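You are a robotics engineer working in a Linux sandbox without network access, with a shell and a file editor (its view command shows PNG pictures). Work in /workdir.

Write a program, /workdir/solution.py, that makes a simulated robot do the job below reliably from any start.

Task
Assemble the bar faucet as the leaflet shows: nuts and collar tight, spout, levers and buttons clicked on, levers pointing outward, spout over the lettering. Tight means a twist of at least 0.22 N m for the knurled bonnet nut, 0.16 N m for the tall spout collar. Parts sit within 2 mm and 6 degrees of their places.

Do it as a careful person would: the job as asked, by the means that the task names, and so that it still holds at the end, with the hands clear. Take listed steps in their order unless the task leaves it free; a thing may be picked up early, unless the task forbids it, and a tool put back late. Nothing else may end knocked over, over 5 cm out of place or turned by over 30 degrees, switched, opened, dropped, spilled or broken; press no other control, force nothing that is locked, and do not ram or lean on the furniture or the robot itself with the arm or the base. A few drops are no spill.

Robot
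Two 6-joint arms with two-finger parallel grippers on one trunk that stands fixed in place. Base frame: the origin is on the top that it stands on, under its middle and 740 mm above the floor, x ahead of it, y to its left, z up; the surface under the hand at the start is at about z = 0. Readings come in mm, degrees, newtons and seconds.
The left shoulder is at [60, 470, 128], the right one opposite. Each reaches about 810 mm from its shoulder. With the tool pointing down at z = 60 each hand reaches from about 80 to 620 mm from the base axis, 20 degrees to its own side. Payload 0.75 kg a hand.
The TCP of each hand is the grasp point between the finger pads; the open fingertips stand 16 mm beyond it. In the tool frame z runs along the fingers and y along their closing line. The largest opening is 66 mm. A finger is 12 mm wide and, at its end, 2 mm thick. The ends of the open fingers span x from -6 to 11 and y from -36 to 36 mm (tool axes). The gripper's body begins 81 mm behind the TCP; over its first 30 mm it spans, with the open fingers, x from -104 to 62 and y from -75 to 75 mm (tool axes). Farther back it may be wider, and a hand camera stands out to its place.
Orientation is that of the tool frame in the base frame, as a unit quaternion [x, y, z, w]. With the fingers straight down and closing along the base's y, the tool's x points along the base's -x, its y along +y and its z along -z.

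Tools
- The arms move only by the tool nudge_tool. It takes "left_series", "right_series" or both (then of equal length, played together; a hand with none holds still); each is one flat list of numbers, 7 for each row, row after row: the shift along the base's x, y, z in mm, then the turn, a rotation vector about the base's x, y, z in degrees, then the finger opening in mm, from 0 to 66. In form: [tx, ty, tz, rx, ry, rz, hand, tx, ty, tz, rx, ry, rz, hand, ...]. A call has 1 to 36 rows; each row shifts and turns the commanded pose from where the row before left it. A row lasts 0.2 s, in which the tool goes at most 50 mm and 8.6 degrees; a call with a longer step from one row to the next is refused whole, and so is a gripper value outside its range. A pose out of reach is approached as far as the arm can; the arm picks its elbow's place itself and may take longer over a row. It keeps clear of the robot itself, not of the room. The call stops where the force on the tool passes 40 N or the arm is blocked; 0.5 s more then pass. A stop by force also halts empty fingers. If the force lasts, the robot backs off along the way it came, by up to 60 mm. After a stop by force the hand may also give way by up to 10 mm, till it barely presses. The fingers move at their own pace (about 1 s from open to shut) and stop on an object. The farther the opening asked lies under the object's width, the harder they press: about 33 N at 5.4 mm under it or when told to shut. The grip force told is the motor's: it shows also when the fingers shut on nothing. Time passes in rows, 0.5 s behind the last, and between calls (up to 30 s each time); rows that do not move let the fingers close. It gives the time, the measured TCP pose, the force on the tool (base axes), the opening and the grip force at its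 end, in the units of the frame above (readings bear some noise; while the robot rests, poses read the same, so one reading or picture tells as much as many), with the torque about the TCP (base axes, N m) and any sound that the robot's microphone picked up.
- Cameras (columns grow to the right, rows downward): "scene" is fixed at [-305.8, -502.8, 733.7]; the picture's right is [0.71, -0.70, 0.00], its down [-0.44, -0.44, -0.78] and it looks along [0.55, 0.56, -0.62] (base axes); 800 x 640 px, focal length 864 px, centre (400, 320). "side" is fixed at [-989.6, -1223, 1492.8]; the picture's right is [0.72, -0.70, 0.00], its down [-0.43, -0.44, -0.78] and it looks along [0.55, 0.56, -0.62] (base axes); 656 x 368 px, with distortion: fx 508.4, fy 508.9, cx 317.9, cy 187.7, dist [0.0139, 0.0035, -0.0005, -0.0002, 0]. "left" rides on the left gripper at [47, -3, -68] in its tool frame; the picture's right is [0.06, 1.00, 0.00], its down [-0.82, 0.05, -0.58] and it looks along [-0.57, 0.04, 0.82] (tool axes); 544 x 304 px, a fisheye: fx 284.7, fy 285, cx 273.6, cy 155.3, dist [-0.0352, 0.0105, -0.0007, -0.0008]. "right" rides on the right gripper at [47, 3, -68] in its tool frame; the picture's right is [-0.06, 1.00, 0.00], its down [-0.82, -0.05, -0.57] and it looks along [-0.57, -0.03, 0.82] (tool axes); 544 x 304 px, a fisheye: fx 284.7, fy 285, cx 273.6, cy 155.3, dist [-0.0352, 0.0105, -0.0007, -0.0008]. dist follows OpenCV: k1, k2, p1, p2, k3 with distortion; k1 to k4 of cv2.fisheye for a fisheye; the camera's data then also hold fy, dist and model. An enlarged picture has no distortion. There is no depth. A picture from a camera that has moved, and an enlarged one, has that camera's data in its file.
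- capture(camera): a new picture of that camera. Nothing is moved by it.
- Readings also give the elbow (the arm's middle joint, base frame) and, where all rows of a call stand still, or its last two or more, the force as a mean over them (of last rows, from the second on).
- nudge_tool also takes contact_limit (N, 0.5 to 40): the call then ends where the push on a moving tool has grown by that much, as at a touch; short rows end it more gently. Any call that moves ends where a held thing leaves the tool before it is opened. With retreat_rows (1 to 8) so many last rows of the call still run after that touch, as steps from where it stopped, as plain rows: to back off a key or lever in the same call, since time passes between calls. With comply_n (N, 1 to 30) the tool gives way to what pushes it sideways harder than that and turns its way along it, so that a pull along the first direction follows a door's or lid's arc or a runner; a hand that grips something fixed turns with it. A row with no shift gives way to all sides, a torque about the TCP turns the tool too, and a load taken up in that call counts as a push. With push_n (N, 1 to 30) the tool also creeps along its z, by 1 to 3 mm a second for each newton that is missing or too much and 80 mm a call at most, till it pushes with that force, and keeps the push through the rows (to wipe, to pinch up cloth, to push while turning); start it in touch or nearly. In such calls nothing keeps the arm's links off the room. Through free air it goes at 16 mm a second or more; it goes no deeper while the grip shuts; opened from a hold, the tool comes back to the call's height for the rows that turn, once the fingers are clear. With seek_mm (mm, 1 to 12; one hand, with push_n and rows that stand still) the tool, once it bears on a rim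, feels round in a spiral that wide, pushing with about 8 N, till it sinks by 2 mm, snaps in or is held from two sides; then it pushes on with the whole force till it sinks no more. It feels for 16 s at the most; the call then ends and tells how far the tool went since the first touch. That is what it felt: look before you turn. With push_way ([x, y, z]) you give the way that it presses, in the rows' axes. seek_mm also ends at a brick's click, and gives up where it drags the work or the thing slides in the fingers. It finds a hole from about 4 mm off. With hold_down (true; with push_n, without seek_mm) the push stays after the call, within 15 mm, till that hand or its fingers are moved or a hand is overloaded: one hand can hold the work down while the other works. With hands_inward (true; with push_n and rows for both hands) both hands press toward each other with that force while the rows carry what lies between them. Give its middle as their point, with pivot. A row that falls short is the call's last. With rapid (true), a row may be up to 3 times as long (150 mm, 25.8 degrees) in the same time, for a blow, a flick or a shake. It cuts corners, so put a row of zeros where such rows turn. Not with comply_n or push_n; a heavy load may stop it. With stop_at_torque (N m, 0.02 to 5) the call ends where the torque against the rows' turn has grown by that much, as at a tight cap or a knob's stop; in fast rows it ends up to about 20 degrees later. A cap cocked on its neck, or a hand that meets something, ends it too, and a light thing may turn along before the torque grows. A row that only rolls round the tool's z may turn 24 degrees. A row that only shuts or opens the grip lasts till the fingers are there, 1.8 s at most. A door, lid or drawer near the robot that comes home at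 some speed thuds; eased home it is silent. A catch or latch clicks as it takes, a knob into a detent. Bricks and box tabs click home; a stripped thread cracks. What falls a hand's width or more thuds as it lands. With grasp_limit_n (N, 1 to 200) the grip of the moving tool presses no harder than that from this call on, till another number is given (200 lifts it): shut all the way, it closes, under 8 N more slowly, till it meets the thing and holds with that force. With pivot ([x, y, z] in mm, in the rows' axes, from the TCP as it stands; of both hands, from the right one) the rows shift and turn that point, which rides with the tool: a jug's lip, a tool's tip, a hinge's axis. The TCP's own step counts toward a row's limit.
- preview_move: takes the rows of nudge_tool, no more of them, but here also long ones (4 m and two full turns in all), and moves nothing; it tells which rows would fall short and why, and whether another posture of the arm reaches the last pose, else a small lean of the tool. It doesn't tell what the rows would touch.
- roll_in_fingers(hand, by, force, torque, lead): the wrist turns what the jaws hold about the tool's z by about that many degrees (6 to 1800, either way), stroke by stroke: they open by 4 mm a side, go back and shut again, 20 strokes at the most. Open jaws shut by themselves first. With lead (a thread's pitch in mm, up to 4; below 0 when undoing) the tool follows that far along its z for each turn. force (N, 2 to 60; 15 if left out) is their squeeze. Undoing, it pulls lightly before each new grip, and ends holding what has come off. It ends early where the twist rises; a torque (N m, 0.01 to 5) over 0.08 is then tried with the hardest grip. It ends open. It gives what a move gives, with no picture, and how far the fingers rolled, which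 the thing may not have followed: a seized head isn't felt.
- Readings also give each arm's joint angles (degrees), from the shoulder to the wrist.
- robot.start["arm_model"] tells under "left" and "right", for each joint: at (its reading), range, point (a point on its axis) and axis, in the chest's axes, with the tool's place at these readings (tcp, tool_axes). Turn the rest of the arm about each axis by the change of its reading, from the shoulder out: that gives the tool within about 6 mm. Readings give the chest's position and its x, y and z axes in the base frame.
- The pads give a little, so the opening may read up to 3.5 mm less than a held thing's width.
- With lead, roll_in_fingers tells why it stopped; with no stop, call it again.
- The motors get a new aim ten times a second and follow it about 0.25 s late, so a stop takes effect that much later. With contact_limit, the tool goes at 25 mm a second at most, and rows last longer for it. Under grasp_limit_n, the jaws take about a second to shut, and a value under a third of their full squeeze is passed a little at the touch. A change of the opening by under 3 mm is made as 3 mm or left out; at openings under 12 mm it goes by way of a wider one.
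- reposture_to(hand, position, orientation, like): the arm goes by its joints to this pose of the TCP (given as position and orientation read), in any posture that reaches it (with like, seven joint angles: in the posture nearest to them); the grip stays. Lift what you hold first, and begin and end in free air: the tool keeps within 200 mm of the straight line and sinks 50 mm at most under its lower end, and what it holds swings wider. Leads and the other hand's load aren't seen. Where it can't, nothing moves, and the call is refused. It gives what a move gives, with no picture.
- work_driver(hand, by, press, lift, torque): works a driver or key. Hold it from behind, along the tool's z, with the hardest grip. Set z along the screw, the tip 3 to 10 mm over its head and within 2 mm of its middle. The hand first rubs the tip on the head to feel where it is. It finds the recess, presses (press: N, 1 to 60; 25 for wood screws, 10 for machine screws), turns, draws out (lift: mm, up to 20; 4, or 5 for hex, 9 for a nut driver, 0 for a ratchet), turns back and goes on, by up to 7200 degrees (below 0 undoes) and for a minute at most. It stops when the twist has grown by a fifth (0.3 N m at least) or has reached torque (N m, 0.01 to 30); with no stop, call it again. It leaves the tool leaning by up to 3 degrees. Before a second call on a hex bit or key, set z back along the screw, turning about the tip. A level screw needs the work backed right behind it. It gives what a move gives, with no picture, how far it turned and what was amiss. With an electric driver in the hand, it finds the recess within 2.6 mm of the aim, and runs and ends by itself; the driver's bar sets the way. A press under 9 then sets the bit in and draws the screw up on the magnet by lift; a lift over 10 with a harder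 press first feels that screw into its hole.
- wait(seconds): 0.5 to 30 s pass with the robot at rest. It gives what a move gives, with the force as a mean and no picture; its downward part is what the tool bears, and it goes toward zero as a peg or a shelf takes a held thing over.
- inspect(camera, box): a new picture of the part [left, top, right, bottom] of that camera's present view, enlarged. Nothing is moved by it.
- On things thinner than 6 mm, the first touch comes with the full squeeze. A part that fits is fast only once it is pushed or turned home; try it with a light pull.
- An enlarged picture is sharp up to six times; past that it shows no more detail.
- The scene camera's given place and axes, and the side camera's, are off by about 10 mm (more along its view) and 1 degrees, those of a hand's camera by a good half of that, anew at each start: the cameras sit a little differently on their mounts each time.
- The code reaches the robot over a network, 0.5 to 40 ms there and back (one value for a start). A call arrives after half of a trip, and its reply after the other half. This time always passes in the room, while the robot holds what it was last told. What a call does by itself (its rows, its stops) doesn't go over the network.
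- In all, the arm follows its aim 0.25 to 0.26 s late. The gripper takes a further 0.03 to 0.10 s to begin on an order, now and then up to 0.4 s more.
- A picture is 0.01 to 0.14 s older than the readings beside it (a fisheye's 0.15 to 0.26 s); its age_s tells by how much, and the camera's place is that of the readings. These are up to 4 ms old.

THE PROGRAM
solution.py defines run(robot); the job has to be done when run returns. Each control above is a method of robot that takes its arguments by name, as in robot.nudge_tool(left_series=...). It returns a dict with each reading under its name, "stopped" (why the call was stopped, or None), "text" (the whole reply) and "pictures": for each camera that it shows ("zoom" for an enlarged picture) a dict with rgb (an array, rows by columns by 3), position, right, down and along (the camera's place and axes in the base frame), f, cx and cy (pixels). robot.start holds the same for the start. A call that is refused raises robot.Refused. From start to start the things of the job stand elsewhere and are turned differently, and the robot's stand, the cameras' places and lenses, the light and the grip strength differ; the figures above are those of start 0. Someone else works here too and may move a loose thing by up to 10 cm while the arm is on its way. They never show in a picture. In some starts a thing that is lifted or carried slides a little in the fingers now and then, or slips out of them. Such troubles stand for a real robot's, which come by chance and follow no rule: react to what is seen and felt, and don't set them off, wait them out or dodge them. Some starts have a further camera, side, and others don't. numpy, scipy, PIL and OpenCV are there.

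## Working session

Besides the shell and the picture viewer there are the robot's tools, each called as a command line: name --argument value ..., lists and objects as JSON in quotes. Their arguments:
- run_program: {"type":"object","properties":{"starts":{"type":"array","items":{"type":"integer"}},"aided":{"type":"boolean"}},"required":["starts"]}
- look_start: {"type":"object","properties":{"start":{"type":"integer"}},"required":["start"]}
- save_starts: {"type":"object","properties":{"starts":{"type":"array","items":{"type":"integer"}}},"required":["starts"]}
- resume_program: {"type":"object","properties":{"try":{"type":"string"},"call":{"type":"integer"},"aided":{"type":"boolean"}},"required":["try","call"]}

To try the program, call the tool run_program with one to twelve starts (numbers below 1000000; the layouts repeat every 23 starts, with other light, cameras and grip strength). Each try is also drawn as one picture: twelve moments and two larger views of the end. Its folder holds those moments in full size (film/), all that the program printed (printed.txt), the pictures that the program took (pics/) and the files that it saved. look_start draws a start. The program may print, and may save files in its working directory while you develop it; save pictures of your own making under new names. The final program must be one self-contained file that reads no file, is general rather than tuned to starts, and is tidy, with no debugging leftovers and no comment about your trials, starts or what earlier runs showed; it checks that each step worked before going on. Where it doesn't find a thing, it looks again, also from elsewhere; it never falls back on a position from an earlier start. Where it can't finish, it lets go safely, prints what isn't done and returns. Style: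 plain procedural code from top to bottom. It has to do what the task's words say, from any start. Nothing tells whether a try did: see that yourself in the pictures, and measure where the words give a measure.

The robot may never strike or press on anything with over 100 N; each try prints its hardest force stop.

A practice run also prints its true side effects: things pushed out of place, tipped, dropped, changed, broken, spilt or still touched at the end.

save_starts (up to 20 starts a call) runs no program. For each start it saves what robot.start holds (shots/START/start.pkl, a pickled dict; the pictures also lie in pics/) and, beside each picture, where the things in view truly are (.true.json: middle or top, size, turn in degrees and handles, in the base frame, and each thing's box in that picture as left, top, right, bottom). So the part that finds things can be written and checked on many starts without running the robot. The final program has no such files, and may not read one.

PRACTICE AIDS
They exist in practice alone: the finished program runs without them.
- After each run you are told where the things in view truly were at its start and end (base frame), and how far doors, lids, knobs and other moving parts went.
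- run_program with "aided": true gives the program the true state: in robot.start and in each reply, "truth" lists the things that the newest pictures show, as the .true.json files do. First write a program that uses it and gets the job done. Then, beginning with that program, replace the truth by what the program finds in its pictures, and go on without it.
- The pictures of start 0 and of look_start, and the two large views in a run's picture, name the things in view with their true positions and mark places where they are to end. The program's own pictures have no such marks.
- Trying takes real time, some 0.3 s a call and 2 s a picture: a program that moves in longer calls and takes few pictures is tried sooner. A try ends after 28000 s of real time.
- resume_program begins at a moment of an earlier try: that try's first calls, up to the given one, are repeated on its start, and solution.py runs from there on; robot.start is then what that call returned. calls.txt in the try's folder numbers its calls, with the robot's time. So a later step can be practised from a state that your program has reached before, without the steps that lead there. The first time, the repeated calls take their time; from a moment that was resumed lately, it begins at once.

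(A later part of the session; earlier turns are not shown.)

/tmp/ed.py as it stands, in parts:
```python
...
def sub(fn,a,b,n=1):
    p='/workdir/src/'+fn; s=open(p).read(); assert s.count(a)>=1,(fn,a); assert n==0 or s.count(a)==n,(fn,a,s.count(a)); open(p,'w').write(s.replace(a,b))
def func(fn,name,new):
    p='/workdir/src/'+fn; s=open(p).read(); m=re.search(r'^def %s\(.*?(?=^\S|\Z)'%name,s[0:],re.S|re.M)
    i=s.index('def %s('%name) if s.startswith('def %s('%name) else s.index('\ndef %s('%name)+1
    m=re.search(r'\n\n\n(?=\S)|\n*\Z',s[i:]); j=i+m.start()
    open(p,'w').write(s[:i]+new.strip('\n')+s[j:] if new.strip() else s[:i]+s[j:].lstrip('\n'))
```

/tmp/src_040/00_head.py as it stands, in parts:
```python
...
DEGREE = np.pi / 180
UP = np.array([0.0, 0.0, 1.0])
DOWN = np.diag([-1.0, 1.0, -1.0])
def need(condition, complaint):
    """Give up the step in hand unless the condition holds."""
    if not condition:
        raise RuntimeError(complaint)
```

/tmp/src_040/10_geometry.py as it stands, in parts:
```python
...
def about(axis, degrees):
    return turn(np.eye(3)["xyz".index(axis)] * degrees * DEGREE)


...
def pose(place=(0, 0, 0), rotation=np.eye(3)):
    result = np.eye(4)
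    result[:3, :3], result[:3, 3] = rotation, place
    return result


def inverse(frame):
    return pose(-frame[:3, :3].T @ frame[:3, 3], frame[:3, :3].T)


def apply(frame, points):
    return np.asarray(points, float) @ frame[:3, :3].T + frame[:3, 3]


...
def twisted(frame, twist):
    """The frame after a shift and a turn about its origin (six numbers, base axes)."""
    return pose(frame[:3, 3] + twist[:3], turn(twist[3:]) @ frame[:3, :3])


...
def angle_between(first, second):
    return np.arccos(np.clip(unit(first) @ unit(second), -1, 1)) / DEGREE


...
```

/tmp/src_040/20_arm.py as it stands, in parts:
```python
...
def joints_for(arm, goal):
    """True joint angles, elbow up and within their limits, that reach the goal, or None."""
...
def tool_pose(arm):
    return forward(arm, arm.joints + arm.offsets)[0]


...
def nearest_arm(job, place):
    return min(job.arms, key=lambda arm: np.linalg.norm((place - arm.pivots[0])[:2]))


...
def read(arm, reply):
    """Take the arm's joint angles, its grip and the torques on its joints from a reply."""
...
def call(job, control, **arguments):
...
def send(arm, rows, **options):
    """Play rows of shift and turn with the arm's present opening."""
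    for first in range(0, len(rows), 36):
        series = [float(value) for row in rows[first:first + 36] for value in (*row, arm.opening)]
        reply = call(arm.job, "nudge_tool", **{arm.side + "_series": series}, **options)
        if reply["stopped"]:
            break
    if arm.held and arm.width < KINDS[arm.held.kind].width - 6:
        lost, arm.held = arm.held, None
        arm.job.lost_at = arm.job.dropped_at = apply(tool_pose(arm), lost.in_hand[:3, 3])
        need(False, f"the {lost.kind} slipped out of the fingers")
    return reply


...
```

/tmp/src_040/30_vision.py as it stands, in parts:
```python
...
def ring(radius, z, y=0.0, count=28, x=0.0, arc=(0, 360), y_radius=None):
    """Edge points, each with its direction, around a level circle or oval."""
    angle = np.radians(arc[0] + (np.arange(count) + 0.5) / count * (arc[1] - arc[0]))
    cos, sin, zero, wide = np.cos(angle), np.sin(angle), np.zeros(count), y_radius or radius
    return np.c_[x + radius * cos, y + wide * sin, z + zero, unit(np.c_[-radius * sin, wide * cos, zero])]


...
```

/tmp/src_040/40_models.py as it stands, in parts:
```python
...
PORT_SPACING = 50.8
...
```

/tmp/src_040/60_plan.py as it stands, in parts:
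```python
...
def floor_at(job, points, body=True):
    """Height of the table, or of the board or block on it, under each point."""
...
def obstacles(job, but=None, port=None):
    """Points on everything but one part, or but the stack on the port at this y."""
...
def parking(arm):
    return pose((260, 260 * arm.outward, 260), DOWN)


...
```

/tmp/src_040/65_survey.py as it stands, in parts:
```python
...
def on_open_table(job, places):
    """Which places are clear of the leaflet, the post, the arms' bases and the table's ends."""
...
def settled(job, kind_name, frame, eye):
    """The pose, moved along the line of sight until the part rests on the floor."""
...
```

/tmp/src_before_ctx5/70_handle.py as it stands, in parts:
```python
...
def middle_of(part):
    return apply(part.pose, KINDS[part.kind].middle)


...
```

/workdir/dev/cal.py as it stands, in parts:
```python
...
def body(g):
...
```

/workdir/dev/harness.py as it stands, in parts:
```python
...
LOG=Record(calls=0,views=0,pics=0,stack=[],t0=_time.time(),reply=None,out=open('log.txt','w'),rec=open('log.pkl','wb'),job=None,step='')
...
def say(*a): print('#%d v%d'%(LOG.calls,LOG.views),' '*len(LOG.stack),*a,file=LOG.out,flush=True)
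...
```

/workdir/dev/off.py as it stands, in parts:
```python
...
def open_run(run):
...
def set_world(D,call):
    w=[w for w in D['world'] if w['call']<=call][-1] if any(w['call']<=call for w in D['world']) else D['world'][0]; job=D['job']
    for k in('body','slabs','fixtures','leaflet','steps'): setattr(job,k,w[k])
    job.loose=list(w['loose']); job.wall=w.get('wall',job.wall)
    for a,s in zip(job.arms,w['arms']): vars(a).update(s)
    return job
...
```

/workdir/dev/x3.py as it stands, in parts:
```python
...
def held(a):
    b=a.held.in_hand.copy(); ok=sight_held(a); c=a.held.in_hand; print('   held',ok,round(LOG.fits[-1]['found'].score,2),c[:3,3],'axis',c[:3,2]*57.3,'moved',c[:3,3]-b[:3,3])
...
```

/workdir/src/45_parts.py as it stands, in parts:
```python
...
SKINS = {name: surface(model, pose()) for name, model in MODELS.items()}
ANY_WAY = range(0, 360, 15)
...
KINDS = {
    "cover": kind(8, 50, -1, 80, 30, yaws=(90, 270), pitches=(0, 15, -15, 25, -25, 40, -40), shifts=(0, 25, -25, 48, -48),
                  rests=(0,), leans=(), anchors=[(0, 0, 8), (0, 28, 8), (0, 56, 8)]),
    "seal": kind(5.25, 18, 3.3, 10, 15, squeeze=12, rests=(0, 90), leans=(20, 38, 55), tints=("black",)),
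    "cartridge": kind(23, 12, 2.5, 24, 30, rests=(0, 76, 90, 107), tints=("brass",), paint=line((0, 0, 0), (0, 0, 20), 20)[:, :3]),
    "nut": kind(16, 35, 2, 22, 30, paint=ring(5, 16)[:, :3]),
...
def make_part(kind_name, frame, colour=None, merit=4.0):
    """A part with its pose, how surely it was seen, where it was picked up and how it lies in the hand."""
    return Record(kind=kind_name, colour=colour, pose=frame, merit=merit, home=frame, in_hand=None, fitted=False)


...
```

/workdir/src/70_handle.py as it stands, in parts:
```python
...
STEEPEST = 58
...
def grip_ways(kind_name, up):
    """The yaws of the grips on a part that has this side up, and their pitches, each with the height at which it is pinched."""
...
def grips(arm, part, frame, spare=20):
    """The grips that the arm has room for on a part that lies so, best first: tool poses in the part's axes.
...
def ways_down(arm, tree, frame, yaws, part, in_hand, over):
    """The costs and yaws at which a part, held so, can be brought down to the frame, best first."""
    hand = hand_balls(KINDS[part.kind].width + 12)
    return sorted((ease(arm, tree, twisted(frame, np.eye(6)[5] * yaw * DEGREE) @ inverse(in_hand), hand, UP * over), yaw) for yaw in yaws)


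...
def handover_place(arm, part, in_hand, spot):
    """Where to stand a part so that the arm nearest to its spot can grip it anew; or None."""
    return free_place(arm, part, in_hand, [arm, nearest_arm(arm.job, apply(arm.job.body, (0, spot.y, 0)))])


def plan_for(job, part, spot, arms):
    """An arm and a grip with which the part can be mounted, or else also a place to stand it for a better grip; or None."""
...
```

```bash
cd /workdir && cat > /tmp/e3.py <<'EOF'
exec(open('dev/ed.py').read())
func('70_handle.py','grip_ways','''def grip_ways(kind_name, up):
    """The yaws of the grips on a part that has this side up, and their pitches, each with the height at which it is pinched."""
    spec, level = KINDS[kind_name], np.degrees(np.arctan2(up[1], up[0])) + np.array([0, 180])
    yaws, pitches, hold = spec.yaws, spec.pitches, spec.hold
    if kind_name == "spout":
        return yaws, [(pitch, hold) for pitch in pitches + (72, 90, 110) * bool(up[2] < 0.7)]
    if spec.yaws is ANY_WAY and up[2] < np.cos(10 * DEGREE):
        yaws, pitches = level, sorted({*pitches, *range(-180, 180, 15)})
    elif kind_name == "lever" and up[2] < -0.7:
        yaws, pitches, hold = (-40, 40, 140, 220), (135, -135), 9
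    elif kind_name == "lever" and up[2] < 0.7:
        yaws, pitches, hold = level, (40, -40, 50, -50), 9
    if kind_name == "cartridge":
        # Slanted fingers have to pass its flange.
        return yaws, [(pitch, np.interp(abs(pitch), (0, 30, 65, 90), (hold, 3.3, 3.8, 5.5))) for pitch in pitches if abs(pitch) <= 90]
    return yaws, [(pitch, hold * np.clip(2 * np.cos(pitch * DEGREE), -1, 1)) for pitch in pitches]
''')
func('70_handle.py','free_place','''def way_to_rest(part, in_hand):
    """The rotation in which a part held so can be set down: upright, or else lying."""
    if part.kind == "spout":
        return about("x", np.copysign(90, -in_hand[2, 1]))
    if angle_between(in_hand[:3, 2], -UP) < STEEPEST:
        return np.eye(3)
    rest = DOWN @ in_hand[:3, :3]
    lean = np.degrees(np.arctan2(rest[0, 2], rest[2, 2]))
    return about("y", np.copysign(90, lean) - lean) @ rest


def free_place(arm, part, in_hand, taker):
    """A pose on the bare table where a part held so can be stood upright, or else be laid ready for a better grip,
    within the reach of the arm that is to take it next; or None."""
    job, spec = arm.job, KINDS[part.kind]
    rest = pose(rotation=way_to_rest(part, in_hand)) @ pose(-np.array(spec.middle))
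    tree, height = obstacles(job, but=part), -apply(rest, SKINS[part.kind])[:, 2].min()
    if height > spec.reach:
        return None
    places = np.array([(x, y, height) for x in range(110, 460, 15) for y in range(-300, 301, 15)], float)
    room = tree.query(places)[0] - spec.reach
    for step in ring(min(spec.reach + 15, 60), 0, count=8)[:, :3]:
        room -= 100 * (floor_at(job, places + step) > 0)
    span = np.max([np.hypot(*(places - other.pivots[0])[:, :2].T) for other in (arm, taker)], 0)
    merit = np.minimum(room, 55) - 0.5 * np.maximum(span - 500, 0) - 0.03 * np.linalg.norm(places - job.body[:3, 3], axis=1)
    for index in np.argsort(-merit)[:60:4]:
        for cost, yaw in ways_down(arm, tree, pose(places[index]) @ rest, ANY_WAY[::2], part, in_hand, 30)[:8]:
            place = twisted(pose(places[index]) @ rest, np.eye(6)[5] * yaw * DEGREE)
            skin = apply(place, SKINS[part.kind])
            if cost < 30 and tree.query(skin)[0].min() > 15 and not floor_at(job, skin).any() and (place[2, 2] > 0.9 or any(
                    then.slant < STEEPEST and then.cost < 55 for then in grips(taker, part, place))):
                return place
    return None
''')
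EOF
echo
```

```text
(no output)
```

```bash
cd /workdir && pkill -f idt.py; cat /tmp/i0.txt | tail -n +6 | cut -c1-170; python - <<'EOF'
s=open('/tmp/e3.py').read()
i=s.index('def free_place(arm, part, in_hand, taker)')
s=s[:i]+'''def free_place(arm, part, in_hand, taker):
    """A pose on the bare table where a part held so can be stood upright, or else be laid ready for a better grip,
    within the reach of the arm that is to take it next; or None."""
    job, spec, rest = arm.job, KINDS[part.kind], way_to_rest(part, in_hand)
    tree, height = obstacles(job, but=part), -(SKINS[part.kind] @ rest[2]).min()
    if height > spec.reach:
        return None
    places = np.array([(x, y, height) for x in range(110, 460, 15) for y in range(-300, 301, 15)], float)
    room = tree.query(places)[0] - spec.reach
    for step in ring(spec.reach + 15, 0, count=8)[:, :3]:
        room -= 100 * (floor_at(job, places + step) > 0)
    span = np.max([np.hypot(*(places - other.pivots[0])[:, :2].T) for other in (arm, taker)], 0)
    merit = np.minimum(room, 55) - 0.5 * np.maximum(span - 500, 0) - 0.03 * np.linalg.norm(places - job.body[:3, 3], axis=1)
    for middle in places[np.argsort(-merit)[:60:4]]:
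        for cost, yaw in ways_down(arm, tree, pose(middle, rest), ANY_WAY[::2], part, in_hand @ pose(spec.middle), 30)[:8]:
            place = pose(middle, about("z", yaw) @ rest) @ inverse(pose(spec.middle))
            skin = apply(place, SKINS[part.kind])
            if cost < 30 and tree.query(skin)[0].min() > 15 and not floor_at(job, skin).any() and (rest[2, 2] == 1 or any(
                    then.slant < STEEPEST and then.cost < 55 for then in grips(taker, part, place))):
                return place
    return None
\'\'\')
func('70_handle.py','handover_place',\'\'\'def handover_place(arm, part, in_hand, spot):
    """Where to set a part down so that the arm that is to mount it can grip it anew; or None.
    That is the arm nearest to its spot, or for a lying spout the arm of the side that it turns up."""
    side = -in_hand[2, 1] * PORT_SPACING if part.kind == "spout" else spot.y
    return free_place(arm, part, in_hand, nearest_arm(arm.job, apply(arm.job.body, (0, side, 0))))
\'\'\')
sub('70_handle.py','    if part.kind == "spout" or direct and direct.cost < 90:','    if direct and (direct.cost < 90 or part.kind == "spout"):')
sub('90_run.py','free_place(arm, part, part.in_hand, [arm])','free_place(arm, part, part.in_hand, arm)')
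'''
s=s.replace('''    side = -in_hand[2, 1] * PORT_SPACING if part.kind == "spout" else spot.y
    return free_place(arm, part, in_hand, nearest_arm(arm.job, apply(arm.job.body, (0, side, 0))))''','''    side = np.copysign(200, -in_hand[2, 1]) if part.kind == "spout" else spot.y
    return free_place(arm, part, in_hand, nearest_arm(arm.job, apply(arm.job.body, (0, side, 0))))''')
open('/tmp/e3.py','w').write(s)
EOF
python /tmp/e3.py; cat > dev/mcs.py <<'EOF'
exec(open('dev/off.py').read())
rng=np.random.default_rng(int(sys.argv[1])); N=int(sys.argv[2])
runs=[open_run(d[5:]) for d in sorted(glob.glob('runs/040_*'))]
for D in runs:
    D['w']=[w for w in D['world'] if 'carry_out' in w['tag'] and 'spou' in w['tag']][0]; D['move']=D['view']=D['views']=D['fits']=D['fit']=None
def at(arm,goal): arm.joints=joints_for(arm,goal)-arm.offsets
for n in range(N):
    D=runs[rng.integers(len(runs))]; D['world']=[D['w']]; job=set_world(D,D['w']['call']); spot=job.steps[-1]
    home=[p for p in job.loose if p.kind=='spout'][0].pose[:2,3]; part=make_part('spout',pose()); job.loose=[part]
    tree=obstacles(job,but=part)
    for _ in range(500):
        p=home+(job.body[:2,3]-home)*rng.uniform(0,1)+rng.normal(0,70,2)
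        R=about('z',rng.uniform(0,360))@about('x',rng.choice([90,-90]))
        f=pose((*p,50),R)@pose(-np.array(KINDS['spout'].middle)); f=settled(job,'spout',f,f[:3,3]+UP*300); part.pose=f
        sk=apply(f,SKINS['spout']); fl=floor_at(job,sk)
        if tree.query(sk)[0].min()>5 and on_open_table(job,sk).all() and fl.max()<15: break
    else: continue
    for a in job.arms: at(a,parking(a)); a.held=None; a.width=a.opening=66
    msg='%s body %s'%(D['dir'][-2:],job.body[:2,3].round()); t=time.time()
    for k in range(3):
        plan=plan_for(job,part,spot,job.arms)
        msg+=' | %s up %+.0f top %4.0f '%(middle_of(part)[:2].round(),part.pose[2,1],np.degrees(np.arctan2(part.pose[1,2],part.pose[0,2])))+(plan and '%s c%.0f sl%.0f'%(plan.arm.side,getattr(plan,'cost',-1),plan.grip.slant) or 'FAIL (%d grips)'%sum(len(grips(a,part,part.pose)) for a in job.arms))
        if not plan or plan.place is None: break
        part.pose=plan.place
    print(msg,'%.0fs'%(time.time()-t),flush=True)
EOF
(timeout 500 python dev/mcs.py 1 20 > /tmp/m1.txt 2>&1 &); timeout 500 python dev/mcs.py 2 20 > /tmp/m2.txt 2>&1; sleep 10; cat /tmp/m1.txt /tmp/m2.txt | cut -c1-170
```

```text
806
40 body [313.   4.] | [ 420. -216.] up -1 top -125 right c72 sl54 0s
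33 body [296.  -1.] | [ 386. -248.] up +1 top   85 right c-1 sl48 | [140.  15.] up +1 top  -30 left c67 sl48 1s
68 body [324.  17.] | [ 390. -151.] up -1 top   37 right c109 sl54 0s
33 body [296.  -1.] | [ 319. -237.] up -1 top  -86 right c64 sl48 0s
68 body [324.  17.] | [ 452. -197.] up -1 top   13 right c69 sl54 0s
65 body [322.  16.] | [ 290. -177.] up +1 top   11 right c-1 sl54 | [155.  30.] up +1 top -120 left c65 sl48 1s
40 body [313.   4.] | [ 400. -227.] up +1 top  -36 right c-1 sl48 | [155. -15.] up +1 top  -30 left c65 sl48 1s
31 body [260. -42.] | [ 268. -247.] up +1 top -131 right c-1 sl54 | [110. -15.] up +1 top  -30 left c73 sl48 1s
45 body [323.  13.] | [ 415. -344.] up +1 top -151 right c-1 sl54 | [155.  30.] up +1 top  -60 left c64 sl48 1s
31 body [260. -42.] | [ 159. -232.] up +1 top   47 left c71 sl48 0s
48 body [273. -44.] | [ 364. -314.] up -1 top   89 FAIL (1 grips) 1s
31 body [260. -42.] | [ 285. -263.] up +1 top -175 right c-1 sl48 | [ 110. -105.] up +1 top   90 left c86 sl48 1s
33 body [296.  -1.] | [ 324. -258.] up +1 top  118 right c-1 sl48 | [140.  15.] up +1 top  -30 left c67 sl48 1s
68 body [324.  17.] | [ 236. -181.] up -1 top  -20 right c64 sl48 0s
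42 body [321.  16.] | [ 314. -171.] up -1 top  165 right c-1 sl72 | [ 125. -150.] up -1 top -120 right c67 sl48 1s
40 body [313.   4.] | [ 490. -239.] up -1 top  -98 right c80 sl48 0s
59 body [319.  -2.] | [ 473. -227.] up +1 top -165 right c-1 sl54 | [155. -15.] up +1 top  -30 left c64 sl48 2s
42 body [321.  16.] | [ 342. -143.] up +1 top -103 right c-1 sl48 | [155.  30.] up +1 top  -60 left c69 sl54 1s
42 body [321.  16.] | [ 405. -240.] up -1 top  119 right c64 sl48 0s
33 body [296.  -1.] | [ 306. -177.] up +1 top   24 right c-1 sl90 | [140.  15.] up +1 top  -60 left c70 sl54 1s
65 body [322.  16.] | [ 367. -383.] up +1 top  126 right c-1 sl48 | [155.  30.] up +1 top  -60 left c64 sl48 1s
59 body [319.  -2.] | [ 340. -158.] up -1 top  -29 right c64 sl48 0s
40 body [313.   4.] | [ 255. -167.] up -1 top  -17 right c64 sl48 0s
42 body [321.  16.] | [ 309. -446.] up -1 top  -47 right c67 sl48 0s
42 body [321.  16.] | [ 402. -343.] up +1 top -168 right c-1 sl54 | [155.  30.] up +1 top  -30 left c64 sl48 2s
31 body [260. -42.] | [ 261. -247.] up -1 top   92 right c69 sl48 0s
32 body [319.  16.] | [ 352. -293.] up +1 top  131 right c-1 sl48 | [155.  15.] up +1 top  -60 left c110 sl54 1s
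34 body [325.  16.] | [ 383. -228.] up +1 top -164 right c-1 sl90 | [155.  15.] up +1 top -120 left c71 sl54 1s
31 body [260. -42.] | [ 224. -288.] up +1 top  166 right c-1 sl48 | [ 110. -105.] up +1 top   90 left c86 sl48 1s
48 body [273. -44.] | [ 311. -236.] up -1 top   18 right c64 sl48 0s
45 body [323.  13.] | [ 276. -356.] up -1 top  -28 right c64 sl48 0s
48 body [273. -44.] | [ 386. -330.] up +1 top   39 right c-1 sl72 | [125. -15.] up +1 top  -30 left c71 sl54 1s
48 body [273. -44.] | [ 387. -217.] up -1 top  -33 right c64 sl48 0s
68 body [324.  17.] | [ 415. -245.] up -1 top  154 right c64 sl48 0s
65 body [322.  16.] | [ 444. -305.] up +1 top   14 right c-1 sl90 | [155.  30.] up +1 top  150 left c82 sl48 1s
34 body [325.  16.] | [ 453. -366.] up -1 top  -15 right c64 sl48 0s
32 body [319.  16.] | [ 318. -178.] up +1 top  171 right c-1 sl48 | [155.  15.] up +1 top -120 left c72 sl54 1s
42 body [321.  16.] | [ 365. -199.] up -1 top   73 right c64 sl48 0s
59 body [319.  -2.] | [ 293. -324.] up +1 top  -70 right c-1 sl48 | [155. -15.] up +1 top  -30 left c64 sl48 1s
40 body [313.   4.] | [ 470. -286.] up -1 top   50 right c169 sl54 0s
```

```bash
cd /workdir && cat > /tmp/e4.py <<'EOF'
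exec(open('dev/ed.py').read())
sub('20_arm.py','''    if arm.held and arm.width < KINDS[arm.held.kind].width - 6:''','''    if arm.held and (arm.width < KINDS[arm.held.kind].width - 6 or "left the tool" in str(reply["stopped"])):''')
EOF
python /tmp/e4.py; cat > dev/xdrop.py <<'EOF'

# ======== practice only: drop parts on purpose
MAX_TROUBLES=30
_k=int(os.getcwd().rsplit('start',1)[1]); _r=np.random.default_rng(_k)
_others=['cover','seal','cartridge','nut','collar','lever','button']
DROPS={('spout',('lift','bring_over','bring_over','bring_over')[_k%4]):_r.uniform(.45,1) if _k%4==0 else _r.uniform(.1,.6)}
for _j in (0,3): DROPS[(_others[(_k+_j)%7],('lift','bring_over')[(_k//7+_j)%2])]=_r.uniform(.2,.95)
_follow=follow
def follow(arm,path,rest=3):
    key=arm.held and (arm.held.kind,LOG.stack[-1].replace('put_on','bring_over'))
    if key in DROPS and len(path)>3:
        _follow(arm,path[:max(1,int(DROPS.pop(key)*len(path)))],0)
        say('INJECT',key,tool_pose(arm)[:3,3]); print('inject',key,tool_pose(arm)[:3,3].round())
        call(arm.job,'nudge_tool',**{arm.side+'_series':([0.]*6+[min(arm.width+14,66.)])*3})
        call(arm.job,'nudge_tool',**{arm.side+'_series':([0.]*6+[0.])*2})
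        lost,arm.held=arm.held,None
        arm.job.lost_at=arm.job.dropped_at=apply(tool_pose(arm),lost.in_hand[:3,3])
        need(False,'the %s slipped out of the fingers (w %.1f)'%(lost.kind,arm.width))
    return _follow(arm,path,rest)
EOF
(timeout 280 python dev/mc.py 5 25 collar,lever,cartridge,nut > /tmp/m1.txt 2>&1 &); timeout 280 python dev/pl.py 039_start12 039_start14 039_start17 039_start19 039_start22 037_start11 > /tmp/pl_after2.txt 2>&1;  diff <(sed 's/ [0-9.]*s$//' /tmp/pl_after.txt) <(sed 's/ [0-9.]*s$//' /tmp/pl_after2.txt) | grep -v "^[0-9-]" | cut -c1-120; sleep 30; grep -c . /tmp/m1.txt; grep -E "FAIL|Error" /tmp/m1.txt; ./mk dev/xdrop.py
```

```text
<   collar    [ 181. -192.   28.] tilt 90 left c59 sl45  vp d170 lean 20
>   collar    [ 181. -192.   28.] tilt 90 left c74 sl45  vp d170 lean 20
<   lever     [439.  95.  14.] tilt 0 left c-1 sl0 place [155.  15.] vp d186 lean 0
>   lever     [439.  95.  14.] tilt 0 left c-1 sl0 place [133.  15.] vp d186 lean 0
<   lever     [ 390. -389.   10.] tilt 87 right c-1 sl40 place [170.  15.] vp d186 lean 0
>   lever     [ 390. -389.   10.] tilt 87 right c-1 sl40 place [192.  15.] vp d186 lean 0
25
```

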